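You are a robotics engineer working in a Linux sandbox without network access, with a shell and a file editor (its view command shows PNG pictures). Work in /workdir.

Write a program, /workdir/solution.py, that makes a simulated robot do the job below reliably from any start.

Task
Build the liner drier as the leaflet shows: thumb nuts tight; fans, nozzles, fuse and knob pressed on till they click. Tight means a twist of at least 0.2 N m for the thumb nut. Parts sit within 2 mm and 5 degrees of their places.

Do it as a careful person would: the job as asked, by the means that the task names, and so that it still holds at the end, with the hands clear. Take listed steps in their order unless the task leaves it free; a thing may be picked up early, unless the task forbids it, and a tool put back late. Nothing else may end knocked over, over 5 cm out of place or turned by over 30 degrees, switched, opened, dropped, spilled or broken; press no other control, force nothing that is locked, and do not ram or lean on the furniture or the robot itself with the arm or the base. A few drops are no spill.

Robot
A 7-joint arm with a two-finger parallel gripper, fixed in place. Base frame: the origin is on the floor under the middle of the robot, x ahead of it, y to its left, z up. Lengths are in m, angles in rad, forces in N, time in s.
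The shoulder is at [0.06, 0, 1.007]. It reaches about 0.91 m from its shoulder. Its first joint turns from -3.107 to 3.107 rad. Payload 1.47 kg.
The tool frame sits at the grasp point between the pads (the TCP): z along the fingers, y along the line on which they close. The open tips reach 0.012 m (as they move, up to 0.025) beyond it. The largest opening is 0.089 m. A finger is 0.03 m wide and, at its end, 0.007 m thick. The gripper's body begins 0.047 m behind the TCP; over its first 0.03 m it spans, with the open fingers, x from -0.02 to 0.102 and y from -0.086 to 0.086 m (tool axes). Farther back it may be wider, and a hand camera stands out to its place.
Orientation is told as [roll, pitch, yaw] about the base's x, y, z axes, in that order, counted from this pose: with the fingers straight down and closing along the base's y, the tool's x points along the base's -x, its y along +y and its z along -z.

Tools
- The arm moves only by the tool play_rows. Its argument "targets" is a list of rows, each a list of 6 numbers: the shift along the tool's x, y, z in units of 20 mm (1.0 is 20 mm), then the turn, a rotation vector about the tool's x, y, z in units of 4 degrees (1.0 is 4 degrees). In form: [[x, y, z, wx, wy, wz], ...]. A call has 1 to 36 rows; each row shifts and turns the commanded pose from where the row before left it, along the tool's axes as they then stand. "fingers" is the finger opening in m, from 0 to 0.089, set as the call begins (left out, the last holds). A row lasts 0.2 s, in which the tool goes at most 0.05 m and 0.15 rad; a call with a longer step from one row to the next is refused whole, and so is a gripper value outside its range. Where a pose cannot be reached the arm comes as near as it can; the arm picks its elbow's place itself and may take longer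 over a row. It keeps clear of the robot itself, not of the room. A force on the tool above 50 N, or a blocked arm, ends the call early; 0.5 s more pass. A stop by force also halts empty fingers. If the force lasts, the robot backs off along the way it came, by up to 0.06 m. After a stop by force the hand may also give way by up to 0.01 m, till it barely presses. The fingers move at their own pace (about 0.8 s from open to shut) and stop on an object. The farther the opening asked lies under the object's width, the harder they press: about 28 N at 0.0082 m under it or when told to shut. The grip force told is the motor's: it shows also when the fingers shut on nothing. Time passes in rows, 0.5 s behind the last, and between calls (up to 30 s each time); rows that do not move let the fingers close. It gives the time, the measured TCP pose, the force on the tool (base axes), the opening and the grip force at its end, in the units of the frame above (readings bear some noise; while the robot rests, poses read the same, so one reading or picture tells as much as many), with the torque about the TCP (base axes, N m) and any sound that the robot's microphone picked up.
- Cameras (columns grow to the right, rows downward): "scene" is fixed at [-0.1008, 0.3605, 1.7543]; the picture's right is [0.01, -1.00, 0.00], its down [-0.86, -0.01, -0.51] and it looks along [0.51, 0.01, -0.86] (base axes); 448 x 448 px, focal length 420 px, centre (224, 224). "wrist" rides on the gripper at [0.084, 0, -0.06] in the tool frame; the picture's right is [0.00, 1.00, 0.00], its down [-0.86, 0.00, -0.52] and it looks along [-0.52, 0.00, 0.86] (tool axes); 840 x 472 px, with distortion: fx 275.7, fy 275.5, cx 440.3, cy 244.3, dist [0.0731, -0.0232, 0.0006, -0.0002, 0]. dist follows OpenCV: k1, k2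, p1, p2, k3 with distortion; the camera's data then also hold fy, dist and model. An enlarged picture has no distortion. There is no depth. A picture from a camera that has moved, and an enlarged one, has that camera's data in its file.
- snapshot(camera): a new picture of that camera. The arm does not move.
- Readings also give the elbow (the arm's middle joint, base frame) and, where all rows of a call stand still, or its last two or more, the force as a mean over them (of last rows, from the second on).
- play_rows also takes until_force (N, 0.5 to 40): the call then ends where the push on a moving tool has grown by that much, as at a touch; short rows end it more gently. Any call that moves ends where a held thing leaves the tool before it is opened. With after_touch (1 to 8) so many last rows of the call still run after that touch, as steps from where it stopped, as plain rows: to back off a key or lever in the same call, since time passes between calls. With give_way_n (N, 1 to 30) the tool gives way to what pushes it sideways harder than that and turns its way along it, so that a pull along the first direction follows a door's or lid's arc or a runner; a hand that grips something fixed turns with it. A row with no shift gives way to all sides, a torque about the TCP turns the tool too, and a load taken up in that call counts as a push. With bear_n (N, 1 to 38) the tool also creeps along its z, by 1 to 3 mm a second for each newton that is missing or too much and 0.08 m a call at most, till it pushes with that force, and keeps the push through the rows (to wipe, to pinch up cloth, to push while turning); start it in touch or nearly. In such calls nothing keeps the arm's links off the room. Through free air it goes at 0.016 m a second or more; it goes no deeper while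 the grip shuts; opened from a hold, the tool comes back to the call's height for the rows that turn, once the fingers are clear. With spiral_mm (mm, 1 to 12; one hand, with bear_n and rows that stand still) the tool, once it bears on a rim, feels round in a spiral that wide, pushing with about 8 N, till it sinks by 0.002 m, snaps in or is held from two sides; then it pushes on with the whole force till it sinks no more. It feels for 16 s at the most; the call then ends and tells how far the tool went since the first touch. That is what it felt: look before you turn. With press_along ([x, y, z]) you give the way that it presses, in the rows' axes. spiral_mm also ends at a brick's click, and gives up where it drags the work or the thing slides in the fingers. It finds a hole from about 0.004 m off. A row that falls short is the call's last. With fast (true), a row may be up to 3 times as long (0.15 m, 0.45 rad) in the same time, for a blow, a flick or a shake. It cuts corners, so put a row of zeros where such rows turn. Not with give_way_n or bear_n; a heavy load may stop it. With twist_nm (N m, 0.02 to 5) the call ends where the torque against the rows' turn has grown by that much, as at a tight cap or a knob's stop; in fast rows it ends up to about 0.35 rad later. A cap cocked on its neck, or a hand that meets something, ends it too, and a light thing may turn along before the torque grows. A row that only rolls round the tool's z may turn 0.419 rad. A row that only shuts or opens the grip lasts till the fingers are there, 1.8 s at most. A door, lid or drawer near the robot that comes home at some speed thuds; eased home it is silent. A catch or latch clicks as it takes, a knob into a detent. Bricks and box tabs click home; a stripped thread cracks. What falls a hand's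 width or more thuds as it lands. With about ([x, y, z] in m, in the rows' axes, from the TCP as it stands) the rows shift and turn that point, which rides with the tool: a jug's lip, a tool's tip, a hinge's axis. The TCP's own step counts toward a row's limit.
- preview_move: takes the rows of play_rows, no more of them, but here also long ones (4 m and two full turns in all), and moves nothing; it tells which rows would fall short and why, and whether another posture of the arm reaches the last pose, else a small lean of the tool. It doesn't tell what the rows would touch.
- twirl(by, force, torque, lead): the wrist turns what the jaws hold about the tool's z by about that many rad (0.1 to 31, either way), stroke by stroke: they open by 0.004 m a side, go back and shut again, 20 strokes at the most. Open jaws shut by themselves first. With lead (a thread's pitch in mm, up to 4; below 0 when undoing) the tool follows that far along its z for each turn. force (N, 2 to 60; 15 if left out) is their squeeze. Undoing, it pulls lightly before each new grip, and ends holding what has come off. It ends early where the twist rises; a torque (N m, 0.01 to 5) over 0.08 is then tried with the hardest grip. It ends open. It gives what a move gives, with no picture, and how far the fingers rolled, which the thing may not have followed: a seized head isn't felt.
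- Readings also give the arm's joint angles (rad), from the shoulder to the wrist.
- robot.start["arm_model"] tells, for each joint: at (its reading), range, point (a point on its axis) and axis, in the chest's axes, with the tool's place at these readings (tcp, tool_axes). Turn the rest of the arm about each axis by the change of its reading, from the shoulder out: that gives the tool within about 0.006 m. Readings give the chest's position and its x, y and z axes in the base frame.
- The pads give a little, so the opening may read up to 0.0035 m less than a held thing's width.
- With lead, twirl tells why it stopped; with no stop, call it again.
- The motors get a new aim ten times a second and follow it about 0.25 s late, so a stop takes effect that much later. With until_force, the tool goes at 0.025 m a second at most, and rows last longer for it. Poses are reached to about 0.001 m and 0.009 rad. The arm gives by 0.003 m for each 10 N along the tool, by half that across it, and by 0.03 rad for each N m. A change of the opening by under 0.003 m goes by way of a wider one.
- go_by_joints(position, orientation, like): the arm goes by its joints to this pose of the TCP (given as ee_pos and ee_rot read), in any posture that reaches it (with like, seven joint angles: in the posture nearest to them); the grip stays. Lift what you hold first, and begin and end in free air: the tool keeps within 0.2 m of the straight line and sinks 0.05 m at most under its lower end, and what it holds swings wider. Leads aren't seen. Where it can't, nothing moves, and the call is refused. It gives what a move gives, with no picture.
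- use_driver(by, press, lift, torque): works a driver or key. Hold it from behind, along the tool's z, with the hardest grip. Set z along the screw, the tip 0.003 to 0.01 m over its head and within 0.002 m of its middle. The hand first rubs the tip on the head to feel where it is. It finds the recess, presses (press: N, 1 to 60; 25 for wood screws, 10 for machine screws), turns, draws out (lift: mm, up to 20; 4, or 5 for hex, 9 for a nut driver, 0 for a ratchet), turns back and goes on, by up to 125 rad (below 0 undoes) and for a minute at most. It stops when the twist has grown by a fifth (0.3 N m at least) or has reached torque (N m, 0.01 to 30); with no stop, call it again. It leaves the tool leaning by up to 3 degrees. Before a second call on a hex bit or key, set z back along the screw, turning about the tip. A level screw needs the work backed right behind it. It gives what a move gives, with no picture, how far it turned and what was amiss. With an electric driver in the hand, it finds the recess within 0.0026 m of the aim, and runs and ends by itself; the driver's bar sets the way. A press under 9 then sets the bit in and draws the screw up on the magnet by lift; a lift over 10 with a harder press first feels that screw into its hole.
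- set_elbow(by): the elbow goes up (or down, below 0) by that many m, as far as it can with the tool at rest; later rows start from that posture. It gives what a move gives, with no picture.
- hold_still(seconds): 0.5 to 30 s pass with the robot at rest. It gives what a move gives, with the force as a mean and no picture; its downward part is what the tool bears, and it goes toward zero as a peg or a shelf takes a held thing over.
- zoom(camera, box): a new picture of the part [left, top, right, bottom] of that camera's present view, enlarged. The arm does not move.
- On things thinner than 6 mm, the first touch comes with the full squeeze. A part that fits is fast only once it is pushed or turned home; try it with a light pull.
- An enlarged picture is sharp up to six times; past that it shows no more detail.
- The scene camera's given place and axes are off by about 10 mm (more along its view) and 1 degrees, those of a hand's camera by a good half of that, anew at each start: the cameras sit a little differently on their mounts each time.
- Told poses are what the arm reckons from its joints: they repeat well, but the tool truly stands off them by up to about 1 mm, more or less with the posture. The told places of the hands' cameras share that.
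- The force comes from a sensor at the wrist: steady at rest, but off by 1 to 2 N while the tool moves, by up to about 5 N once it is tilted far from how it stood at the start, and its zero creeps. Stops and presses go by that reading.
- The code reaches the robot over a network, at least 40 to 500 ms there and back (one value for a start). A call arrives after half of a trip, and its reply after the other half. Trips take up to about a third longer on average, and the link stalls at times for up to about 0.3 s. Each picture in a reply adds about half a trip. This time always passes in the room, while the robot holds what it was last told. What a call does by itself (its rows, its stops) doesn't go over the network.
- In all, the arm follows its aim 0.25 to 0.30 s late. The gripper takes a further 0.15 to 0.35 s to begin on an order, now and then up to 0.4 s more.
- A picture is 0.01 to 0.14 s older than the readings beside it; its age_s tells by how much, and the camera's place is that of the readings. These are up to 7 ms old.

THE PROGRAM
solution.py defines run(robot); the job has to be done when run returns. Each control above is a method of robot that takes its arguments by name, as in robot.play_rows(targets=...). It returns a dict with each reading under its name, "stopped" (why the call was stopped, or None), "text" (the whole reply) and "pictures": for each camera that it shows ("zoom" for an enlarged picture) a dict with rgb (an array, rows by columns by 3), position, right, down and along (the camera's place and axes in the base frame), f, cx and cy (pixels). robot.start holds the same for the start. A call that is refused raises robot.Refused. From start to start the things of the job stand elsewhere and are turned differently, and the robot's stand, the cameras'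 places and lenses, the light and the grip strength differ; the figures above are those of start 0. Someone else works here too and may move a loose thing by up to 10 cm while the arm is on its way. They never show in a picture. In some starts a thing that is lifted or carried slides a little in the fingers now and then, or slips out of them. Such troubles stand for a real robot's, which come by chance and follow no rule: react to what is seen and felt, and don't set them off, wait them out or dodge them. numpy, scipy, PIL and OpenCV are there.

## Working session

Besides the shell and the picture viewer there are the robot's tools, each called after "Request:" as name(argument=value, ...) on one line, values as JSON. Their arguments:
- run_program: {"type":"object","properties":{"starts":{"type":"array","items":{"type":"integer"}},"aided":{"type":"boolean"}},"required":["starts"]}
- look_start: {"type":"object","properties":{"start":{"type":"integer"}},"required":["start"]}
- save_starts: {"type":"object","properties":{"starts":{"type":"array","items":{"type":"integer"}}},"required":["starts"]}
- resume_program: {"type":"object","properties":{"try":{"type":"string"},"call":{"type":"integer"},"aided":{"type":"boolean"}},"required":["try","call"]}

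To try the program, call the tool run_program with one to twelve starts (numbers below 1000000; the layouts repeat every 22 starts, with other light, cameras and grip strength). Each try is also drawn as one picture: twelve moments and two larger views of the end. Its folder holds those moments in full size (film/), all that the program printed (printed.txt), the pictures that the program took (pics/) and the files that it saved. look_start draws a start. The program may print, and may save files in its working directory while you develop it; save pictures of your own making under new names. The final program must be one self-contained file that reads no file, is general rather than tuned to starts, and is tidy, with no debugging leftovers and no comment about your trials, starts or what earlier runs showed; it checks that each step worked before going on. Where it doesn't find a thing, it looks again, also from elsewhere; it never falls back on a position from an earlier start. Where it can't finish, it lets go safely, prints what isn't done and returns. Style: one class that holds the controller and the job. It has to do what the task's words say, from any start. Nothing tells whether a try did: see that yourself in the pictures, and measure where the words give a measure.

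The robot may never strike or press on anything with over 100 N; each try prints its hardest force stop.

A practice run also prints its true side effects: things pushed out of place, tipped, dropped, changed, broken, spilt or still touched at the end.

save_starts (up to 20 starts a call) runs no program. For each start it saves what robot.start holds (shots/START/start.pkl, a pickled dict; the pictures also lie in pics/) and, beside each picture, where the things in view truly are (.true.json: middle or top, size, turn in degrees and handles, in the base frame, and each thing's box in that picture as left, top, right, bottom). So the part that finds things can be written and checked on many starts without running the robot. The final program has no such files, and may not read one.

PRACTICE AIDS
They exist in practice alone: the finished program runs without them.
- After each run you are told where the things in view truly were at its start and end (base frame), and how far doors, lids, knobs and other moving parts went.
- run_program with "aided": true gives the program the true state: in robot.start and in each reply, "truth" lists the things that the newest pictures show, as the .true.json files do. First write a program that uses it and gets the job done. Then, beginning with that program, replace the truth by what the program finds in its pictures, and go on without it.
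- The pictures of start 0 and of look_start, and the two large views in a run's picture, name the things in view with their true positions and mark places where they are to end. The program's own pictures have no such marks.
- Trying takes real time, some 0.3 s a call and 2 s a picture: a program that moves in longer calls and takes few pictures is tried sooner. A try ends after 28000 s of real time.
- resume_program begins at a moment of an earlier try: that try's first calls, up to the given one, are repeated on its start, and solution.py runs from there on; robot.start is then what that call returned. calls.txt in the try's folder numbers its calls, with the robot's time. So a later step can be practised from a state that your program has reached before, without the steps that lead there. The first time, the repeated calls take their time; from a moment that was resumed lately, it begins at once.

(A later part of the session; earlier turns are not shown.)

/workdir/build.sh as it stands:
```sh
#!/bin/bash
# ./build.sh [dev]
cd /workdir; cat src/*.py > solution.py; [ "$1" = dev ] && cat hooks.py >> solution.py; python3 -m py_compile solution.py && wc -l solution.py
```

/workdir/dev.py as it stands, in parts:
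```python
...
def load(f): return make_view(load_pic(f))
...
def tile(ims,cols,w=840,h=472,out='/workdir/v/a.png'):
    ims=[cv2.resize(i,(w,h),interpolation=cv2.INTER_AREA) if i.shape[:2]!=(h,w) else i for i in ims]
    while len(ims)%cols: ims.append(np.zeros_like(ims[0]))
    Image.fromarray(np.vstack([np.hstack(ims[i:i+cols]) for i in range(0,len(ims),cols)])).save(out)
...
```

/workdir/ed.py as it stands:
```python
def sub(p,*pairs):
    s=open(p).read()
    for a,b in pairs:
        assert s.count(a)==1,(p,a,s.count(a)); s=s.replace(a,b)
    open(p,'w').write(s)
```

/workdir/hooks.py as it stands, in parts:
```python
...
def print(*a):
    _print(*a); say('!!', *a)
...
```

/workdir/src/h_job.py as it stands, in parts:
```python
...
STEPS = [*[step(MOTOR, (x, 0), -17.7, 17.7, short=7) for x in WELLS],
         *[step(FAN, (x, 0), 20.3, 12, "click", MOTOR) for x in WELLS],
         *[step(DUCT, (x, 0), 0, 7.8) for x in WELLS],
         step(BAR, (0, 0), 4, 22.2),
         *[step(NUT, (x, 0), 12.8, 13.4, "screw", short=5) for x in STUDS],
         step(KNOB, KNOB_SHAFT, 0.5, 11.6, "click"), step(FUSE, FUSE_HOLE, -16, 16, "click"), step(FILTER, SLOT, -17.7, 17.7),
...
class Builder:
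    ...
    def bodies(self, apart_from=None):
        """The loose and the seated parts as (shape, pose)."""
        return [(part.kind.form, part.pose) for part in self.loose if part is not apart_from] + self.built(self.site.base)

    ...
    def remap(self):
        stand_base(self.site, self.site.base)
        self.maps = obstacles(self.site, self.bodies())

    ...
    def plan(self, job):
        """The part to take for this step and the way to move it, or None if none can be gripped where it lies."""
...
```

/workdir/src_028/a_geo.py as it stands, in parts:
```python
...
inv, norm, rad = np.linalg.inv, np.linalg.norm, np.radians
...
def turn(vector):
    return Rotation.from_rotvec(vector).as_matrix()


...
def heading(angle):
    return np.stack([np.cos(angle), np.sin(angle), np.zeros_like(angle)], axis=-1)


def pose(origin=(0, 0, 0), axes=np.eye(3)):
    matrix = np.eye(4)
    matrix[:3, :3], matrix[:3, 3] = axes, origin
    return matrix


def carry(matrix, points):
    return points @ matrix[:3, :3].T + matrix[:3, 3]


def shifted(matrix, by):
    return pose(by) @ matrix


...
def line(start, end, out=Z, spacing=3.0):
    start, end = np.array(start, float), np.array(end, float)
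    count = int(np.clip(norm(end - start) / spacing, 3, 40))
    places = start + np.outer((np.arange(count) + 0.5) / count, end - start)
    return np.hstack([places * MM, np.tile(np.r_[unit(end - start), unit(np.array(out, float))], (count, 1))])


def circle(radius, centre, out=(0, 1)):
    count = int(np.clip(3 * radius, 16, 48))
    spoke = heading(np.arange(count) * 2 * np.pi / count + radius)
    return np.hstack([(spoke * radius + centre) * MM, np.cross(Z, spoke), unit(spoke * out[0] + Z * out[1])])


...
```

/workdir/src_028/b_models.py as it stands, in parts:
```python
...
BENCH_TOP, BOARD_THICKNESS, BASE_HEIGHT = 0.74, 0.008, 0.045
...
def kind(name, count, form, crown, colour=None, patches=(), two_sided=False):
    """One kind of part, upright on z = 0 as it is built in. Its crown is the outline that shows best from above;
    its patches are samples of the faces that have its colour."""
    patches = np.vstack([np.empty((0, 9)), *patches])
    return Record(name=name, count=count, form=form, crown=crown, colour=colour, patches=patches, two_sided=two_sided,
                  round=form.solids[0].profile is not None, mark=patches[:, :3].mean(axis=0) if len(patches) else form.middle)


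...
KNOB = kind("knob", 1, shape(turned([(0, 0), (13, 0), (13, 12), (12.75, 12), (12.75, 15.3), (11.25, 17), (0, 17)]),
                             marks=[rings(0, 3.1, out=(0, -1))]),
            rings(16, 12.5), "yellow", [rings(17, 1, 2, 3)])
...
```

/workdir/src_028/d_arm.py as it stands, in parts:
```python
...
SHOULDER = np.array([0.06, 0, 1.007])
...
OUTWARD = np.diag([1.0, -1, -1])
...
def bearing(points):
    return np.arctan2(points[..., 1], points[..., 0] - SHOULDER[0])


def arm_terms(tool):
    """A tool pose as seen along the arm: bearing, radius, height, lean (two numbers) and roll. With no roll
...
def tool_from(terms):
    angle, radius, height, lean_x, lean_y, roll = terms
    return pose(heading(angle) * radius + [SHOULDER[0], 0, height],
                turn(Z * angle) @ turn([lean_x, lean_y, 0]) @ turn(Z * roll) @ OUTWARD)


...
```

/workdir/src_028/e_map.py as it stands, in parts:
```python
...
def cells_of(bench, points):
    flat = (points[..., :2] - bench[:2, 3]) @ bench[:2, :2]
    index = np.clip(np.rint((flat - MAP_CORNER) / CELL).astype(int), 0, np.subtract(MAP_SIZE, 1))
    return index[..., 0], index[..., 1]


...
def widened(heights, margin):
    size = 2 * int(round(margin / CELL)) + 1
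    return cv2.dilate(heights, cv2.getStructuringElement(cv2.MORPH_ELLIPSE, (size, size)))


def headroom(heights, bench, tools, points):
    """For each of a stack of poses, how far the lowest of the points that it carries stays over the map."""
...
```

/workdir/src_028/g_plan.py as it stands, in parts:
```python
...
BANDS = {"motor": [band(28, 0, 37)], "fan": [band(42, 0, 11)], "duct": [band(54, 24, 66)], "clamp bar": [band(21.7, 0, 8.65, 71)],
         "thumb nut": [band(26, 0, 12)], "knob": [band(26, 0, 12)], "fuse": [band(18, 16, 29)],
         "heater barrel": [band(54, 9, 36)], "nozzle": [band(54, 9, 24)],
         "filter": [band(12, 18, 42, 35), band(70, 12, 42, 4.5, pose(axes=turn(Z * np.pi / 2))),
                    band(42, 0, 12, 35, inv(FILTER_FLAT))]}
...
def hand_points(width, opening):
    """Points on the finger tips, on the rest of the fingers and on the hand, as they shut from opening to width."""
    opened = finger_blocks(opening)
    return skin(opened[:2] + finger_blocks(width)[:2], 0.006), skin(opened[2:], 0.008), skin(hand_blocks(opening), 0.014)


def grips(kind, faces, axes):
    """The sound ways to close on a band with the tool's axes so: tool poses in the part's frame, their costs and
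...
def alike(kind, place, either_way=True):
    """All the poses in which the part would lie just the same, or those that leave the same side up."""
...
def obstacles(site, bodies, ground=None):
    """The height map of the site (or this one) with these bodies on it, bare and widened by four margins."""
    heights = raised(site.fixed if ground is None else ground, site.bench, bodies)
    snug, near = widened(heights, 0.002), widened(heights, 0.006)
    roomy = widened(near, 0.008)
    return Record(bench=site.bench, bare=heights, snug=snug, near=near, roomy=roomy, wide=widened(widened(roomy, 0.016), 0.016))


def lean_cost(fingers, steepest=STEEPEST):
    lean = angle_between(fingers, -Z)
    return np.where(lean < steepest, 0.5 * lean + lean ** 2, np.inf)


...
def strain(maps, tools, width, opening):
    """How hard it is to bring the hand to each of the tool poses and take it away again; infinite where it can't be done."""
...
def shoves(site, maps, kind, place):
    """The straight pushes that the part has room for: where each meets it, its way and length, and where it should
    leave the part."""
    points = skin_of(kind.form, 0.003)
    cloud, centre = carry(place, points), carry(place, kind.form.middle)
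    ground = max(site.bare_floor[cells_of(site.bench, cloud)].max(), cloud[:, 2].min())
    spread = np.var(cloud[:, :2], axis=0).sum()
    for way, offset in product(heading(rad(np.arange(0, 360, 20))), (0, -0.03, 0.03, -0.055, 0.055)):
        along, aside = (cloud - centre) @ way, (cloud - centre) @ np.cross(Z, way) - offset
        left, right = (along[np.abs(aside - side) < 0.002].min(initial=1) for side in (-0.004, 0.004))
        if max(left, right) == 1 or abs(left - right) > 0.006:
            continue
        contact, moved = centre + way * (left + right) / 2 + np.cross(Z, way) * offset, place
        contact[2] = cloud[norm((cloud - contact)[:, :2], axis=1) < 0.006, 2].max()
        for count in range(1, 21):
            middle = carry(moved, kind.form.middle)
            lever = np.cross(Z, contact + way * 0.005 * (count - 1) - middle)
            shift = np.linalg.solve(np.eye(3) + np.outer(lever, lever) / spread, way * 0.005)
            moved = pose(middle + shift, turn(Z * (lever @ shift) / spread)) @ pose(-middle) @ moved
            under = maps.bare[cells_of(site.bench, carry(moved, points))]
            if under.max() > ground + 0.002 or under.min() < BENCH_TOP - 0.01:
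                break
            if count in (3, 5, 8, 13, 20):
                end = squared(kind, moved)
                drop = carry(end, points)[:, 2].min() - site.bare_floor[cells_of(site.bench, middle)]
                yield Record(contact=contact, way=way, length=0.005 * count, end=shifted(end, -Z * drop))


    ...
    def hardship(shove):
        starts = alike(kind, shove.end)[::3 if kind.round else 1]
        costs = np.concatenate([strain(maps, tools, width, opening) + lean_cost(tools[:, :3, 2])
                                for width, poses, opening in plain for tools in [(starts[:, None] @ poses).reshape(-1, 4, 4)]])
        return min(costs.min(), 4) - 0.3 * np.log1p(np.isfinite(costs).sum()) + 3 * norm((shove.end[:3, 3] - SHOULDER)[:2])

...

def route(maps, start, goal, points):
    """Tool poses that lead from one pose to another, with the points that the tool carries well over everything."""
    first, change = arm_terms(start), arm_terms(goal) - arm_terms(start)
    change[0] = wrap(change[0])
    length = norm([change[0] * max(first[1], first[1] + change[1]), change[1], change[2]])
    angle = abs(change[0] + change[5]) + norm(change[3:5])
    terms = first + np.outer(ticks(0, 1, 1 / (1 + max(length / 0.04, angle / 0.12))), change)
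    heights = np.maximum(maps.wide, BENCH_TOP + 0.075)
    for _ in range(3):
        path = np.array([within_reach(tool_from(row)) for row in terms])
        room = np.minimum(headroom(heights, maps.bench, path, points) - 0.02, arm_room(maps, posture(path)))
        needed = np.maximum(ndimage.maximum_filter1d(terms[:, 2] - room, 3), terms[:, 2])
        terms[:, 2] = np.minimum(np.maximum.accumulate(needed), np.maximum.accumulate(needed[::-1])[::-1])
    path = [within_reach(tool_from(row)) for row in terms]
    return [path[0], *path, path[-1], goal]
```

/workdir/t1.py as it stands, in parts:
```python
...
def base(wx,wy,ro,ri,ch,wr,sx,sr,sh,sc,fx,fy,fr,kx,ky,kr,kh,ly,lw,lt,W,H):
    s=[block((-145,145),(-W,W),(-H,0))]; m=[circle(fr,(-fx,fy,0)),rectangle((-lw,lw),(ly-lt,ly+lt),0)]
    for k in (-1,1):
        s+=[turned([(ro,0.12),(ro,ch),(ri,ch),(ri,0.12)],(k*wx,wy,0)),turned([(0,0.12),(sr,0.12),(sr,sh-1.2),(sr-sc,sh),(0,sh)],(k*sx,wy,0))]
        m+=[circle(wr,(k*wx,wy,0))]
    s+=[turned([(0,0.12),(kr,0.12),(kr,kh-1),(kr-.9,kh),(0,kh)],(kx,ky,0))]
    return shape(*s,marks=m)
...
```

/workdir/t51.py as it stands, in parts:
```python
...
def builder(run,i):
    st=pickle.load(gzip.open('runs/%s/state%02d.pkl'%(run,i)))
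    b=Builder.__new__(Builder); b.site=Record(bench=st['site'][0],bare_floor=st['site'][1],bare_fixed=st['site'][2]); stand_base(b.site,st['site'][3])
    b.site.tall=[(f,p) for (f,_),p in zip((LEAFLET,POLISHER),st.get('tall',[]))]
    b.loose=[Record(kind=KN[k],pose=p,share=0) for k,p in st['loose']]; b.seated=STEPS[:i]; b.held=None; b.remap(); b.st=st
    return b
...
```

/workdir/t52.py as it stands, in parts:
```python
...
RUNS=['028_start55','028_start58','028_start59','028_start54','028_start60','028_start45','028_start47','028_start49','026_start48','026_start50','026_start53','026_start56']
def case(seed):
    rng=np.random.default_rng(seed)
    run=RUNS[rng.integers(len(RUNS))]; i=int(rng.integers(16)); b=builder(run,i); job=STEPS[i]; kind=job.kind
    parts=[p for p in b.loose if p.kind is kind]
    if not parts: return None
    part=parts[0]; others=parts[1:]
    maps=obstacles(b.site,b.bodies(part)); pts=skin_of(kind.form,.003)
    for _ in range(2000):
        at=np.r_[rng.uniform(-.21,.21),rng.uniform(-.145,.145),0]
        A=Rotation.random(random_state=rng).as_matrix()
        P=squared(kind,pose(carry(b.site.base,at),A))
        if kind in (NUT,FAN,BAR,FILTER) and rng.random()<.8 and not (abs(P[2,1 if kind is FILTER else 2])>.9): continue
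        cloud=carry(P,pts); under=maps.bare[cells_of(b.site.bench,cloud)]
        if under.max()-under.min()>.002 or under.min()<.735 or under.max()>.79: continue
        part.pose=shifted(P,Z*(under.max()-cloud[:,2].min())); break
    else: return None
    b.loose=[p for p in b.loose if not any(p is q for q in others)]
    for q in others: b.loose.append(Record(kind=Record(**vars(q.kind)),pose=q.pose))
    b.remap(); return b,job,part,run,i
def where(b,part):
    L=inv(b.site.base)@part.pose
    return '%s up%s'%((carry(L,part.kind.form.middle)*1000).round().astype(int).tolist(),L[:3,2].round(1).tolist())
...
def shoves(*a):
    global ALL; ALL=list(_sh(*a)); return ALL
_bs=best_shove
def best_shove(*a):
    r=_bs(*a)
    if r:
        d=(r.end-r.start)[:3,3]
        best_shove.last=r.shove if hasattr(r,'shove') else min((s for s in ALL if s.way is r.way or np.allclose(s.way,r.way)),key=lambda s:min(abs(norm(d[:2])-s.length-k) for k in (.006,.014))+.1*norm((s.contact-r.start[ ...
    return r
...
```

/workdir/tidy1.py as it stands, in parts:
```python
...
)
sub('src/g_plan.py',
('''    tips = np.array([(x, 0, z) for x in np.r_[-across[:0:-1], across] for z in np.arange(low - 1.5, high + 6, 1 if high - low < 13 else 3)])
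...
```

```bash
cd /workdir && cp -r src src_031 && python3 - <<'EOF'
from ed import sub
s=open('src/g_plan.py').read()
a=s.index('def best_shove'); b=s.index('def route')
new='''def hardship(maps, kind, place, plain):
    """How hard it would be to take the part from this place with one of the plain grips, or else to push it further."""
    starts, costs = alike(kind, place)[::3 if kind.round else 1], [np.inf]
    for width, poses, opening in plain:
        tools = (starts[:, None] @ poses).reshape(-1, 4, 4)
        tools = tools[tools[:, 2, 2] < -0.85]
        costs = np.r_[costs, strain(maps, tools, width, opening) + lean_cost(tools[:, :3, 2])]
    middle, ring = carry(place, kind.form.middle), heading(rad(np.arange(0, 360, 15)))
    around = maps.near[cells_of(maps.bench, middle + np.vstack([ring * 0.03, ring * 0.06, ring * 0.1]))]
    crowding = np.clip(around - BENCH_TOP, 0, 0.12).mean()
    return min(costs.min(), 4) - 0.3 * np.log1p(np.isfinite(costs).sum()) + 3 * norm((middle - SHOULDER)[:2]) + 25 * crowding


def best_shove(site, maps, kind, place):
    """For a part that can't be gripped where it lies: the two ends of a push with shut fingers that should mend that, or None."""
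    plain = [(faces.width, grips(kind, faces, faces.axes @ turn(Y * rad(pitch + lean)) @ OUTWARD)) for faces in BANDS[kind.name]
             for pitch in (0, 90, 180, 270) for lean in (-12, 0, 12)]
    plain = [(width, poses[np.argsort(costs)[::3]], opening) for width, (poses, costs, opening) in plain if len(poses)]
    crowded, tips = obstacles(site, [(kind.form, place)], maps.bare), hand_points(0, 0)[0]
    hands = np.array([tool_from([bearing(place[:3, 3]), 1, 0, *rad([x, -y, roll])]) for x in (-32, -16, 0, 16, 32)
                      for y in np.arange(-22.5, 46, 7.5) for roll in range(-150, 151, 15)])
    toes = tips @ hands[:, :3, :3].transpose(0, 2, 1)
    lowest = toes[..., 2].min(axis=1, keepdims=True)
    for shove in sorted(shoves(site, maps, kind, place), key=lambda shove: hardship(maps, kind, shove.end, plain)):
        lead = np.where(toes[..., 2] < lowest + 0.003, toes @ shove.way, -1)
        leading = lead > lead.max(axis=1, keepdims=True) - 0.003
        toe = np.c_[np.sum(toes[..., :2] * leading[..., None], axis=1) / leading.sum(axis=1, keepdims=True), lowest]
        lengths = np.linspace([-0.006, -0.014], shove.length, 6).T
        options = np.tile(hands[:, None, None], (1, *lengths.shape, 1, 1))
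        options[..., :3, 3] = shove.contact - toe[:, None, None] + lengths[..., None] * shove.way
        options = options.reshape(-1, 6, 4, 4)
        depth = np.min([headroom(maps.snug, site.bench, stack, tips) for stack in options.swapaxes(0, 1)], axis=0) - 0.002
        options[..., 2, 3] -= np.minimum(depth, 0.012)[:, None]
        options = options[depth > 0.0035]
        costs = strain(crowded, options[:, 0], 0, 0) + lean_cost(options[:, 0, :3, 2])
        options, costs = options[np.isfinite(costs)], costs[np.isfinite(costs)]
        costs += strain(maps, options.reshape(-1, 4, 4), 0, 0).reshape(-1, 6).max(axis=1)
        if np.isfinite(costs).any():
            return Record(start=options[costs.argmin(), 0], end=options[costs.argmin(), -1], way=shove.way)
    return None


'''
open('src/g_plan.py','w').write(s[:a]+new+s[b:])
sub('src/g_plan.py',
('''    spread = np.var(cloud[:, :2], axis=0).sum()
    for way, offset in product(heading(rad(np.arange(0, 360, 20))), (0, -0.03, 0.03, -0.055, 0.055)):
''','''    spread, walls = np.var(cloud[:, :2], axis=0).sum(), -widened(-maps.bare, 0.002)
    for way, offset in product(heading(rad(np.arange(0, 360, 15))) @ site.base[:3, :3].T, (0, -0.03, 0.03, -0.055, 0.055)):
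'''),
('under = maps.bare[cells_of(site.bench, carry(moved, points))]','under = walls[cells_of(site.bench, carry(moved, points))]'))
EOF
cat >> t52.py <<'EOF'
EOF
python3 - <<'EOF'
import re
s=open('/workdir/t52.py').read()
s=s.replace("""def case(seed):
""","""def case(seed):
    if seed<0:
        b=builder('031_start60',9); part=[p for p in b.loose if p.kind is KNOB][0]; part.pose=pickle.load(open('v/knob31.pkl','rb'))
        if seed==-2: part.pose=shifted(part.pose,-.04*b.site.base[:3,1])
        b.remap(); return b,STEPS[9],part,'031_start60',9
""")
open('/workdir/t52.py','w').write(s)
EOF
(OMP_NUM_THREADS=1 timeout 560 python3 t52.py "[-1,54,98,178]" > v/rec0.txt 2>&1 &) ; OMP_NUM_THREADS=1 timeout 560 python3 t52.py "[-2,33,69,81,133]" > v/rec1.txt 2>&1; sleep 5; cat v/rec0.txt v/rec1.txt | cut -c1-170 | tail -30
```

```text
-1 ok 1 start60 9 knob [159, -18, -33] up[-0.8, -0.7, 0.0] [159, -118, -33] up[-0.8, -0.7, 0.0] 6s
54 ok 1 start54 3 fan [-88, 103, -24] up[1.0, -0.3, 0.0] [-145, 135, -24] up[1.0, -0.3, 0.0] 6s
98 ok 1 start60 15 nozzle [-119, 120, -22] up[-0.9, 0.2, -0.3] [-101, 137, -22] up[-0.9, 0.2, -0.3] 6s
178 ok 1 start47 12 heater barrel [117, -113, -18] up[1.0, -0.2, -0.0] [46, -183, -18] up[1.0, -0.2, -0.0] 6s
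-2 ok 1 start60 9 knob [159, -58, -33] up[-0.8, -0.7, 0.0] [159, -158, -33] up[-0.8, -0.7, 0.0] 6s
33 STUCK 3 start53 7 thumb nut [90, 102, -39] up[0.0, -0.0, 1.0] [46, 98, -39] up[0.0, -0.0, 1.0] 29s
69 ok 1 start55 9 knob [3, 106, -32] up[-1.0, 0.1, 0.0] [-84, 156, -32] up[-1.0, 0.1, 0.0] 7s
81 LOOP 4 start55 6 clamp bar [199, -96, -35] up[1.0, 0.1, -0.0] [-9, -155, -34] up[-0.4, -0.9, 0.0] 32s
133 ok 1 start47 15 nozzle [98, 122, -22] up[1.0, 0.1, -0.3] [63, 142, -22] up[1.0, 0.1, -0.3] 6s
```

```bash
cd /workdir && sed -n 180,349p src/f_find.py
```

```text
def best_fit(site, kind, guesses, views, screens=(), coarse=4):
    """The best that comes of fitting the part from each of the guessed poses. It has to rest on something and be none
    of the screens; one that rests square is preferred."""
    def worth(result):
        middle, points = carry(result.pose, kind.form.middle), skin_of(kind.form, 0.004)
        if any(form is kind.form and norm(carry(at, form.middle) - middle) < 0.012 for form, at in screens):
            return 0
        over, under = (headroom(heights, site.bench, result.pose[None], points)[0] for heights in (highest, site.floor))
        return result.share * np.clip(1.15 - max(over, -under) / 0.015, 0, 1) * (0.85 if result.pose[2, 2] < -0.5 else 1)

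    def rank(result):
        return worth(result) * (0.5 + 0.5 * colour_match(kind, result.pose, views, screens))

    highest = brim(site, screens)
    finest = max(np.min([project(view, guesses[0][:3, 3])[1] / view.f for view in views]) / MM * 0.7, 0.2 * len(views))
    spreads, results = np.geomspace(coarse, finest, 5), [Record(pose=place) for place in guesses]
    for stage, keep in ((spreads[:2], 6), (spreads[1:4], 2), (spreads[3:], 1)):
        results = [fit(kind.form, r.pose, views, stage, (0.01,) * 3 + (0.5,) * 3, screens) for r in results]
        results = sorted(results, key=rank, reverse=True)[:keep]
    free = results[0]
    resting = rested(site, kind.form, squared(kind, free.pose))
    square = fit(kind.form, resting, views, spreads[1:], (0.01, 0.01, 1e-4, 1e-3, 1e-3, 0.5), screens)
    best = square if rank(square) > 0.88 * rank(free) else free
    likeness = colour_match(kind, best.pose, views, screens) * (bore_match(best.pose, views, screens) if kind is NUT else 1)
    return Record(kind=kind, pose=best.pose, share=worth(best) * likeness)


def colour_spots(kind, views, height):
    """Where the views show patches of the part's colour and size, taken to lie at this height."""
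    spots = []
    for view in views if kind.colour else ():
        mask = cv2.morphologyEx(paint(view, kind.colour).astype(np.uint8), cv2.MORPH_CLOSE, np.ones((5, 5)))
        _, _, stats, centres = cv2.connectedComponentsWithStats(mask)
        for (x, y, wide, high, area), centre in zip(stats[1:], centres[1:]):
            spot = on_plane(view, centre, height)
            radius = kind.form.radius * view.f / project(view, spot)[1]
            whole = inside(view, np.array([[x, y], [x + wide, y + high]]), 1).all()
            if whole and area > 0.03 * radius ** 2 and max(wide, high) < 2.4 * radius:
                spots.append(spot)
    return spots


def tumbled(site, kind, pivot, spot, view):
    """Guesses at a part in all the attitudes that it can rest in, each with its pivot on the sight line to the spot."""
    if kind.round:
        never_on_head = kind.two_sided or kind is MOTOR or kind is NOZZLE
        attitudes = tilts([0, 18, 36, 90 + np.degrees(NOZZLE_SAG) * (kind is NOZZLE)] + ([] if never_on_head else [180]), 20)
    else:
        faces = [FILTER_FLAT[:3, :3], np.eye(3)] if kind is FILTER else [np.eye(3)]
        attitudes = [turn(Z * yaw) @ axes for yaw in rad(np.arange(0, 180, 12)) for axes in faces]
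    guesses = []
    for axes in attitudes:
        height = carry(rested(site, kind.form, pose(spot - axes @ pivot, axes)), pivot)[2]
        guesses.append(pose(on_plane(view, project(view, spot)[0], height) - axes @ pivot, axes))
    return guesses


def find_parts(site, views, wanted, known, level, x_range, y_range):
    """Finds so many parts of each wanted kind, or fewer, in this area of a level frame and apart from the known bodies."""
    fixtures = np.where(site.bare_fixed > site.bare_floor + 0.002, 2, 0).astype(np.float32)
    found, taken = [], raised(fixtures, site.bench, known + [(BASE, site.base)])

    def vacant(point, underside=level[2, 3]):
        on_bench = np.all(carry(inv(site.bench), point)[:2] > TABLE_CORNER - 0.004)
        cell = cells_of(site.bench, point)
        return on_bench and underside > taken[cell] - 0.003 and point[2] > site.floor[cell] - 0.005

    def lacking(kind):
        return wanted.get(kind.name, 0) - sum(part.kind is kind for part in found)

    def accept(parts, enough):
        for part in sorted(parts, key=lambda part: -part.share):
            underside = carry(part.pose, skin_of(part.kind.form, 0.008))[:, 2].min()
            if part.share > enough and lacking(part.kind) and vacant(carry(part.pose, part.kind.form.middle), underside):
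                found.append(part)
                taken[:] = raised(taken, site.bench, [(part.kind.form, part.pose)])

    doubtful, screens = {}, known + [(SLAB, site.base)]
    for kind in filter(lacking, KINDS):
        yaws = [0] if kind.round else rad(np.arange(0, 180, 2))
        places = level_guesses(views, level, x_range, y_range, kind.crown, yaws, 60)
        doubtful[kind.name] = parts = []
        for place in [place @ FILTER_FLAT if kind is FILTER else place for place in places]:
            near = showing(views, place @ pose(kind.form.middle), 3)
            if near and lacking(kind) and len(parts) < kind.count + 4 and vacant(carry(place, kind.form.middle)):
                parts.append(best_fit(site, kind, [place], near, screens))
                accept(parts[-1:], 0.5)
    for kind in filter(lacking, KINDS):
        parts, tried = sorted(doubtful[kind.name], key=lambda part: -part.share), []
        spots = [(kind.form.middle, carry(part.pose, kind.form.middle)) for part in parts if 0.3 < part.share < 0.5]
        spots += [(kind.mark, spot) for spot in colour_spots(kind, views, level[2, 3] + kind.mark[2])]
        for pivot, spot in spots if kind is not RING else ():
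            near = showing(views, pose(spot), 3)
            if near and vacant(spot) and all(norm((spot - other)[:2]) > 0.015 for other in tried):
                tried.append(spot)
                parts.append(best_fit(site, kind, tumbled(site, kind, pivot, spot, near[0]), near, screens))
        accept(parts, 0.33)
    return found


def find_astray(site, kind, views, known, level, rows):
    """Looks for a fallen part that may lean or perch anyhow on the base or the known bodies, in a box 0.32 m long
    that stands on a level frame and is made of rows 0.08 m wide. Gives the part or None."""
    form, screens, half = kind.form, known + [(SLAB, site.base)], np.array([0.36, 0.24 + max(rows)])

    def cells(view, points):
        """Where the view shows the points against the level."""
        return (carry(inv(level), on_plane(view, project(view, points)[0], level[2, 3]))[:, :2] + half) / CELL

    def strange_edges(view):
        layers = level_edges([view], level, (-half[0], half[0]), (-half[1], half[1]), CELL)
        points = np.vstack([carry(place, visible_edges(other, place, view, screens)[:, :3])
                            for other, place in known + [(BASE, site.base)]])
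        x, y = np.rint(np.clip(cells(view, points), 0, 2 * half / CELL - 1)).astype(int).T
        layers[:, y, x] = 0
        return layers

    def scores(view, layers, place):
        """How well the part's edges would match after each of the steps."""
        edges, middle = visible_edges(form, place, view), carry(place, form.middle)
        edges = edges[::len(edges) // 60 + 1]
        at, ahead = (cells(view, carry(place, edges[:, :3] + edges[:, 3:6] * along)) for along in (0, MM))
        ways = np.rint(np.arctan2(*(ahead - at).T[::-1]) / np.pi * 12 + 6).astype(int) % 12
        index = np.ravel_multi_index((ways, *np.rint(at).astype(int).T[::-1]), layers.shape, mode="clip")
        shifts = np.rint(cells(view, middle + steps) - cells(view, middle[None])).astype(int) @ [1, layers.shape[2]]
        return layers.take(index[:, None] + shifts, mode="clip").sum(axis=0) / max(len(edges), 30)

    def apart(place):
        """Tells whether the part would lie in the open, not within or behind a known body."""
        sunk = [hidden(carry(place, edges[:, :3] - 1.2 * MM * edges[:, 6:]), view.camera[:3, 3], screens)
                for view in views for edges in [visible_edges(form, place, view)]]
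        return np.concatenate([[True], *sunk]).mean() < 0.3

    steps = np.array(list(product(*[np.arange(-0.04, 0.04, 0.004)] * 2, np.arange(-0.016, 0.016, 0.004)))) @ level[:3, :3].T
    tiles = carry(level, np.array(list(product((-0.12, -0.04, 0.04, 0.12), rows, np.arange(0.012, 0.12, 0.032)))))
    highest = brim(site, known)
    tiles = [tile for tile in tiles if tile[2] - 0.016 < highest[cells_of(site.bench, tile + steps)].max()]
    attitudes = [lean @ turn(Z * spin) for lean in tilts(np.arange(0, 91 if kind.two_sided else 181, 20), 22)
                 for spin in rad(np.arange(0, 180, 180 if kind.round else 20))]
    edges_seen, guesses = [(view, strange_edges(view)) for view in views], []
    for axes, tile in product(attitudes, tiles):
        place = pose(tile - axes @ form.middle - Z * ((skin_of(form, 0.008) - form.middle) @ axes[2]).min(), axes)
        total = sum(scores(view, layers, place) for view, layers in edges_seen)
        guesses.append((total.max(), shifted(place, steps[total.argmax()])))
    guesses = sorted(guesses, key=lambda guess: -guess[0])[:500]
    guesses.sort(key=lambda guess: -guess[0] * (1 + colour_match(kind, guess[1], views, screens)))
    guesses = list(islice(filter(apart, [place for _, place in guesses]), 40))
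    part = guesses and best_fit(site, kind, guesses, views, screens)
    return part if part and part.share > 0.47 and apart(part.pose) else None


def fit_held(form, place, view, width, down, exact):
    """The pose in the tool's frame of a part that was held at this place, and may since have slid down or swung."""
    def evidence(result):
        return result.found * result.share

    points, pads = carry(place, skin_of(form, 0.003)), Z * (tip_reach(width) - 0.018)
    off_pads = norm(np.maximum(np.abs(points - pads) - [0.015, 1, 0.018], 0), axis=1) - np.abs(points[:, 1])
    pivot = points[off_pads < off_pads.min() + 0.001].mean(axis=0)
    guesses = [pose(pivot + down * [slide, 0, slide], turn(Y * angle)) @ pose(-pivot) @ place
               for slide in np.arange(-0.004, 0.021, 0.004) for angle in rad(np.arange(-70, 71, 14))]
    hold = np.array([0.001, 0.0005, 0.001, 0.02, 0.03, 0.02]) * (1 if exact else 8)
    rough = sorted((fit(form, guess, [view], (2, 1), hold * [4, 1, 4, 1, 4, 1]) for guess in guesses), key=evidence)
    starts = [place] + [result.pose for result in rough[-8:]]
    same, *others = [fit(form, start, [view], (1, 0.5, 0.25, 0.15), hold) for start in starts]
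    best = max(others, key=evidence)
    return best if evidence(best) > 1.3 * evidence(same) else same
```

```bash
cd /workdir && cat > t53.py <<'EOF'
from t52 import *
ims=[]
for seed in eval(sys.argv[1]):
    b,job,part,run,i=case(seed); m=b.maps.bare
    im=cv2.applyColorMap(np.uint8(np.clip((m-.73)/.16,0,1)*255),cv2.COLORMAP_TURBO)[...,::-1].copy()
    c=cells_of(b.site.bench,carry(part.pose,part.kind.form.middle)); cv2.circle(im,(int(c[1]),int(c[0])),12,(255,255,255),1)
    r=cells_of(b.site.bench,SHOULDER); cv2.line(im,(int(c[1]),int(c[0])),(int(r[1]),int(r[0])),(255,255,255),1)
    im=im[max(c[0]-130,0):c[0]+130,max(c[1]-130,0):c[1]+130].transpose(1,0,2)[::-1]
    ims.append(cv2.resize(im,(500,500),interpolation=cv2.INTER_NEAREST)); print(seed,run,i,job.kind.name,where(b,part),'r %.2f'%norm((part.pose[:3,3]-SHOULDER)[:2]))
Image.fromarray(np.hstack(ims)).save('v/a.png')
EOF
python3 t53.py "[33,98]"
```

```text
33 026_start53 7 thumb nut [90, 102, -39] up[0.0, -0.0, 1.0] r 0.59
98 028_start60 15 nozzle [-119, 120, -22] up[-0.9, 0.2, -0.3] r 0.68
```

View /workdir/v/a.png

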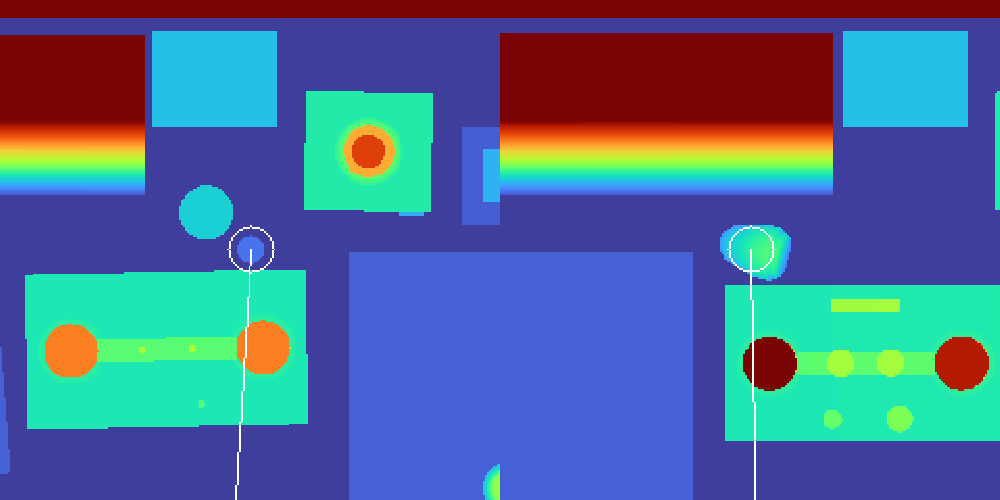

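```bash
cd /workdir; for r in runs/0{16,17,20,25,26,28}_*; do awk -v r=$r '/=== step/{s=$3} /^shoved/{print r,s}' $r/log.txt; done | uniq -c
cat > t54.py <<'EOF'
from t52 import *
old=dict(vars(dev)); exec(open('src_031/g_plan.py').read(),old)
for a in sys.argv[1:]:
    run,i=a.split(':'); i=int(i); b=builder(run,i); job=STEPS[i]
    for part in [p for p in b.loose if p.kind is job.kind]:
        maps=obstacles(b.site,b.bodies(part)); P0=part.pose
        for name,f in (('old',old['best_shove']),('new',best_shove)):
            t=time.time(); s=f(b.site,maps,part.kind,part.pose)
            if not s: print(a,name,None); continue
            c=part.pose[:3,3]
            print(a,name,'start',((s.start[:3,3]-c)*1000).round(),'push',((s.end-s.start)[:3,3]*1000).round(),'terms',np.degrees(arm_terms(s.start)[3:]).round(),'%.0fs'%(time.time()-t),end=' ')
            if name=='new':
                part.pose=best_shove.last.end; b.remap(); p=b.plan(job); print('->',p and (round(p.cost,2),p.final),end=''); part.pose=P0
            print(flush=True)
EOF
```

```text
      3 runs/016_start10 6
      1 runs/017_start15 6
      1 runs/025_start52 6
      2 runs/028_start54 6
      1 runs/028_start59 6
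      1 runs/028_start60 6
```

```bash
cd /workdir && (OMP_NUM_THREADS=1 python3 t54.py 016_start10:6 017_start15:6 025_start52:6 > v/rec0.txt 2>&1 &) ; OMP_NUM_THREADS=1 python3 t54.py 028_start54:6 028_start59:6 028_start60:6; sleep 20; cat v/rec0.txt | cut -c1-200 | tail; sed -n '/=== step 6/,/=== step 7/p' runs/028_start54/log.txt | cut -c1-150
```

```text
028_start54:6 old start [  1. -38.  30.] push [ 5. 29.  0.] terms [  0.  -7. -43.] 1s 
028_start54:6 new start [  9. -43.  30.] push [-2. 39. -0.] terms [  0.  -7. -57.] 3s -> (np.float64(2.13), True)
028_start59:6 old start [14. 16. 30.] push [-100.  -36.    0.] terms [ -0. -30.  59.] 2s 
028_start59:6 new start [13. 23. 31.] push [-114.    0.    0.] terms [ -1. -30. -46.] 3s -> (np.float64(1.12), True)
028_start60:6 old start [ 12. -94.  24.] push [ 20. 112.   0.] terms [  1. -30. -28.] 2s 
028_start60:6 new start [ 21. -95.  20.] push [ -0. 114.  -0.] terms [  3. -30. -83.] 4s -> (np.float64(1.59), True)
016_start10:6 old start [  1. -38.  29.] push [ 5. 29.  0.] terms [  0.  -7. -43.] 1s 
016_start10:6 new start [  9. -43.  29.] push [-2. 39.  0.] terms [  0.  -7. -57.] 3s -> (np.float64(2.06), True)
017_start15:6 old start [15. 20. 27.] push [-107.  -39.    0.] terms [ -1. -30.  89.] 2s 
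017_start15:6 new start [16. 11. 31.] push [-102.  -27.    0.] terms [ -0. -30.  44.] 3s -> (np.float64(0.85), True)
025_start52:6 old start [10. 47. 29.] push [-107.  -39.    0.] terms [ -0. -22. -76.] 2s 
025_start52:6 new start [22. 20. 31.] push [-93. -66.  -0.] terms [ -1. -30.  -2.] 4s -> (np.float64(1.2), True)
=== step 6 clamp bar call 166 cpu 35
plan none
locate share 0.68 [-0.23 -0.13 0.44] [-0.6 -0.4 -0.5] tilt 23.7
shoved 173
review 177 gone [] new [('clamp bar', 0.75, [731.0, 307.0, 740.0], 0)] missing []
plan none
locate share 0.91 [-0.08 0.18 -0.06] [-0. 0. 0.1] tilt 0.0
shoved 184
review 188 gone [] new [('clamp bar', 0.77, [726.0, 324.0, 740.0], 0)] missing []
plan 2.03 final grip [-34. 0. 29.] [0. -5. 0.] r0.72 lean 4
locate share 0.91 [0.26 0.06 0.02] [-0. 0. 0.] tilt 0.0
locate share 0.92 [-0.17 -0.01 0.01] [-0. 0. -0.] tilt 0.0
grip share 0.74 [-0. 0.1 -0.4] [0.3 -0.1 -0.2]
grip share 0.82 [0.6 0.2 0.2] [-0.2 -0.2 -0. ]
base [-0.17 -0.08 -0.08] [0.1 0. -0. ]
seat [-0.16 -0.09 -0.08] [0.1 0. -0. ] tool at seat [517.8 334.5 818.16]
base [-0.11 -0.14 -0.04] [0. -0. -0.]
inspect HOME clam share 0.88 [-0.2 0.2 0.3] tilt 0.7
=== step 7 thumb nut call 211 cpu 60
```

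```bash
cd /workdir && echo "RESUME='/workdir/runs/028_start60/state09.pkl';STOP=12
FAKE={10:('pop',)}" > opts.py; ./build.sh dev; awk 'length>130' src/*.py; tail -3 runs/031_start60/calls.txt; (OMP_NUM_THREADS=1 nice timeout 1100 python3 t52.py "range(200,1000)" > v/rec2.txt 2>&1 &)
```

```text
2010 solution.py
388 1075.4 s zoom
389 1081.5 s play_rows
390 1083.5 s go_by_joints
```

Request:
resume_program(try="031_start60", call=388)

```text
start 60: the program ran to its end; ended at 1343 s after 149 calls; force stops 1, the hardest at 50 N; side effects: none; picture: runs/032_start60/film.png
truly, at the start (base frame, m): liner drier base middle [0.537, 0.325, 0.775], turned -45.0 degrees; fan motor middle [0.434, 0.16, 0.765], turned 165.0 degrees; air duct middle [0.34, 0.295, 0.773], turned 41.0 degrees; heater barrel middle [0.372, 0.491, 0.766], turned 128.0 degrees; fan motor middle [0.729, 0.308, 0.765], turned -50.0 degrees; air duct middle [0.742, 0.166, 0.781], turned 169.0 degrees; heater barrel middle [0.577, 0.051, 0.763], turned -164.0 degrees; clamp bar middle [0.843, -0.064, 0.749], turned -72.0 degrees; air filter middle [0.224, 0.472, 0.754], turned -45.0 degrees; fan middle [0.587, 0.467, 0.748], turned -40.0 degrees; nozzle middle [0.388, 0.634, 0.782], turned -5.0 degrees; thumb nut middle [0.719, 0.394, 0.746], turned 74.0 degrees; fan middle [0.496, 0.132, 0.748], turned 119.0 degrees; nozzle middle [0.901, 0.057, 0.779], turned 50.0 degrees; thumb nut middle [0.736, -0.129, 0.746], turned 119.0 degrees; timer knob middle [0.718, 0.013, 0.756], turned -67.0 degrees
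truly, at the end (base frame, m): liner drier base middle [0.537, 0.325, 0.775], turned -45.0 degrees; air duct middle [0.467, 0.395, 0.818], turned 31.0 degrees; heater barrel middle [0.372, 0.491, 0.766], turned 128.0 degrees; air duct middle [0.608, 0.254, 0.818], turned 173.0 degrees; heater barrel middle [0.577, 0.051, 0.763], turned -164.0 degrees; clamp bar middle [0.537, 0.325, 0.793], turned 135.0 degrees; air filter middle [0.58, 0.367, 0.788], turned 135.0 degrees; nozzle middle [0.388, 0.634, 0.782], turned -5.0 degrees; thumb nut middle [0.556, 0.307, 0.804], turned 32.0 degrees; nozzle middle [0.901, 0.057, 0.779], turned 50.0 degrees; thumb nut middle [0.519, 0.343, 0.804], turned 140.0 degrees; timer knob middle [0.521, 0.259, 0.794], turned -24.0 degrees; fuse carrier middle [0.471, 0.309, 0.784], turned -162.0 degrees; spindle thumb nut middle [0.834, 0.339, 0.849], turned -45.0 degrees; clamp flange middle [0.834, 0.339, 0.837], turned -45.0 degrees; new pad middle [0.834, 0.339, 0.82], turned -45.0 degrees
```

```bash
cd /workdir; cat runs/032_start60/log.txt | grep -v "^locate\|^base\|^grip\|^seat" | cut -c1-200; cat v/rec2.txt | awk '{print $2,$3}' | sort | uniq -c; grep -hv " ok [01]" v/rec2.txt | cut -c1-170 | head -40
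```

```text
=== step 9 knob call 317 cpu 1
plan 0.43 final grip [-9. 0. 26.] [0. 0. 0.] r0.65 lean 0
review 319 gone ['knob'] new [] missing ['knob']
review 323 gone [] new [] missing ['knob']
review 325 gone [] new [] missing ['knob']
ASTRAY knob None
ASTRAY knob ('0.71', [35.0, -59.0, 0.0], 0)
plan 0.43 final grip [-9. 0. 26.] [0. 0. 0.] r0.52 lean 0
#351 play_ bear_n=8 spiral_mm=3 n8 p[514.1 253.1 810.7] F[0.1 0.3 0.5] w26.8 G28 mF[-2.0, -0.89, 3.81] |row 8: sank|{'heard': 'snap'}
#352 play_ bear_n=8 give_way_n=2 n8 p[514. 253. 810.7] F[-0.5 -0.7 8.1] w26.8 G27 mF[-1.42, -1.25, 7.37] 
inspect HOME knob share 0.65 [-0. -0.3 -0. ] tilt 0.9
=== step 10 fuse call 358 cpu 38
plan 1.06 final grip [3. 0. 42.] [0. 0. 0.] r0.72 lean 0
#377 play_ bear_n=8 spiral_mm=3 n8 p[473. 307.4 813.7] F[-0.3 0.8 0.2] w18.0 G28 mF[-1.91, -0.52, 6.66] |row 8: sank|{'heard': 'snap'}
#378 play_ bear_n=8 give_way_n=2 n8 p[472.8 307.1 812.5] F[-0.1 0. 6.4] w18.0 G28 mF[-2.04, -0.85, 6.77] 
FAKE pop: pull till it pops, press back
sprung False
inspect NOT fuse share 0.70 [-1.19 -0.15 4.74] [1.8 -0.4 0. ] tilt 1.9
inspect NOT fuse share 0.57 [-0.1 -0.58 6.84] [0.2 -1. -2.4] tilt 1.2
plan 0.31 final grip [-3. 0. 42.] [0. 0. 0.] r0.51 lean 1
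#412 play_ n4 p[470. 307.2 870. ] F[-0.7 -0.4 -0.1] w18.0 G28 mF ||{'heard': 'pop'}
#420 play_ bear_n=8 spiral_mm=3 n8 p[470.9 309.2 815.1] F[-0.1 -0.9 0.3] w18.0 G28 mF[-1.53, -2.26, 6.8] |row 8: sank|{'heard': 'snap'}
#421 play_ bear_n=8 give_way_n=2 n8 p[471.1 309. 813.9] F[-0.2 -1.5 8.6] w18.0 G28 mF[-1.41, -1.47, 6.99] 
inspect HOME fuse share 0.68 [-1. -0.1 -1. ] tilt 2.0
=== step 11 filter call 427 cpu 45
plan 3.98 grip [-0. -20. 33.] [51. -51. 79.] r0.51 lean 24
put down 444
plan 0.09 final grip [0. 0. 38.] [0. 0. 90.] r0.49 lean 0
#462 play_ bear_n=8 spiral_mm=3 n8 p[579.5 365.9 804.4] F[-1. 0.5 1. ] w70.0 G28 mF[-1.28, 0.25, 5.5] |row 8: sank
inspect HOME filt share 0.61 [0. 1. -1.9] tilt 3.2
end cpu 50
      3 LOOP 4
    285 ok 0
      6 ok 1
272 LOOP 4 start58 6 clamp bar [69, -124, -35] up[-0.3, -1.0, 0.0] [-47, -209, -35] up[-0.0, -1.0, -0.0] 30s
396 LOOP 4 start49 6 clamp bar [43, 131, -34] up[0.7, -0.8, -0.0] [57, 139, -34] up[0.6, -0.8, -0.0] 30s
471 LOOP 4 start54 6 clamp bar [-41, 140, -34] up[-0.3, 0.9, 0.0] [24, 132, -34] up[-0.5, 0.9, 0.0] 30s
```

```bash
cd /workdir && sed -n 1,3p runs/032_start60/calls.txt; grep -n "stop\|hardest" runs/032_start60/full.txt | cut -c1-200 | head -5; ./R 032_start60 317 358 70 | cut -c1-150; sed -n '383,395p' runs/032_start60/calls.txt; ls runs/032_start60/film
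```

```text
1 1.9 s go_by_joints
2 4.8 s play_rows
3 5.0 s zoom
#318 play_ fingers=0.035 n12 p[711.7 11.8 884.1] F[0. 0. -0.1] w34.8 G0 t1077.2
   review 319 gone ['knob'] new [] missing ['knob']
#320 play_ fingers=0.089 n9 p[630.7 9.7 989.8] F[-0.1 0. 0.1] w88.8 G0 t1081.1
#322 play_ fingers=0.089 n11 p[699.8 -70.6 972.6] F[-0.8 0.2 0.5] w88.8 G0 t1084.2
   review 323 gone [] new [] missing ['knob']
#324 play_ fingers=0.089 n16 p[696.2 91.8 973.1] F[0. -0.2 -0.1] w88.8 G0 t1091.2
   review 325 gone [] new [] missing ['knob']
   ASTRAY knob None
#326 play_ fingers=0.089 n14 p[467.2 276.4 1006.5] F[-0.3 -0.2 0.6] w88.8 G0 t1110.0
#328 play_ fingers=0.089 n8 p[552.6 333.9 1003.2] F[0. -0.5 0. ] w88.8 G0 t1112.5
#330 play_ fingers=0.089 n11 p[556.1 253.3 991.6] F[-0.5 0. 0.1] w88.8 G0 t1115.5
   ASTRAY knob ('0.71', [35.0, -59.0, 0.0], 0)
   plan 0.43 final grip [-9. 0. 26.] [0. 0. 0.] r0.52 lean 0
#332 play_ fingers=0.035 n12 p[515.4 252.2 922. ] F[-0.5 -0.4 0. ] w34.8 G0 t1134.3
   locate share 0.81 [-0.35 -0.12 -0.03] [-0. 0. -0.] tilt 0.0
#335 play_ n3 p[514.6 252.8 862.1] F[-0.7 -0.3 0.1] w34.8 G0 t1136.3
   locate share 0.79 [-0.19 -0.08 0.01] [0. -0. -0.] tilt 0.0
#337 play_ until_force=5 n10 p[515.2 252.7 815.4] F[-0.5 -0.5 0.1] w34.8 G0 t1139.3
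#338 play_ until_force=5 n4 p[514.1 252.4 811.8] F[-0.2 -0.3 -0.1] w34.8 G0 t1140.8
#339 play_ fingers=0 n1 p[514.3 252.8 812.1] F[-0.3 0.1 0.1] w26.8 G28 t1142.0
#340 play_ n4 p[514.4 252.6 861.7] F[-0.1 0. -0.3] w26.8 G28 t1143.5
   grip share 0.69 [0.3 0.1 -1.4] [-0.2 0. -0. ]
#342 play_ n7 p[514.5 253.5 842.8] F[-0.3 -0.5 -0.3] w26.8 G28 t1146.7
   grip share 0.68 [-0. 0.1 -0.3] [-0. 0.2 -0. ]
   base [-0.21 -0.52 0.21] [0.1 0. 0.1]
   seat [-0.48 0.07 0.07] [0.1 -0.1 0.1] tool at seat [514.68 253.11 810.97]
#345 play_ n1 p[514.4 253.5 842.9] F[-0.3 -0.3 -0.4] w26.8 G28 t1148.6
#346 play_ until_force=4 n5 p[515.3 253. 824.2] F[-0.3 -0.4 0.1] w26.8 G27 t1150.3
#347 play_ n1 p[514.6 253. 824.6] F[-0.4 -0.1 0.2] w26.8 G28 t1151.1
#348 play_ n1 p[515.2 253.6 824.4] F[-0.3 -0.4 -0.1] w26.8 G28 t1151.9
#349 play_ n1 p[514.2 252.1 824.5] F[-0.3 -0.1 -0.1] w26.8 G28 t1152.8
#350 play_ until_force=4 n17 p[514.6 252.9 820.2] F[-0.6 -0.1 -0.2] w26.8 G28 mF |row 8: touch t1154.9
#351 play_ bear_n=8 spiral_mm=3 n8 p[514.1 253.1 810.7] F[0.1 0.3 0.5] w26.8 G28 mF[-2.0, -0.89, 3.81] |row 8: sank|{'heard': 'snap'} t1157.0
#352 play_ bear_n=8 give_way_n=2 n8 p[514. 253. 810.7] F[-0.5 -0.7 8.1] w26.8 G27 mF[-1.42, -1.25, 7.37]  t1159.3
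#353 play_ n1 p[514. 253. 810.6] F[2.2 0.7 2.4] w26.8 G28 t1160.4
#354 play_ n1 p[514. 253. 810.7] F[0.5 -0.6 3.5] w26.8 G28 t1161.3
#355 play_ fingers=0.0358 n1 p[513.5 252.5 809.5] F[0.1 1.1 2.4] w36.0 G0 t1162.5
#356 play_ n4 p[513.4 251.6 859.2] F[-0.3 -0.1 -0.2] w36.0 G0 t1163.9
   base [-0.16 -0.32 0.34] [0. 0.1 0.1]
   inspect HOME knob share 0.65 [-0. -0.3 -0. ] tilt 0.9
   === step 10 fuse call 358 cpu 38
   plan 1.06 final grip [3. 0. 42.] [0. 0. 0.] r0.72 lean 0
383 1062.4 s play_rows
384 1064.1 s play_rows
385 1067.0 s play_rows
386 1067.1 s zoom
387 1072.4 s play_rows
388 1072.5 s zoom
389 1077.2 s play_rows
390 1077.3 s zoom
391 1081.1 s play_rows
392 1081.2 s zoom
393 1084.2 s play_rows
394 1084.3 s zoom
395 1091.2 s play_rows
00_909s.png
01_970s.png
02_970s.png
03_1033s.png
04_1091s.png
05_1091s.png
06_1150s.png
07_1150s.png
08_1211s.png
09_1278s.png
10_1278s.png
11_1343s.png
```

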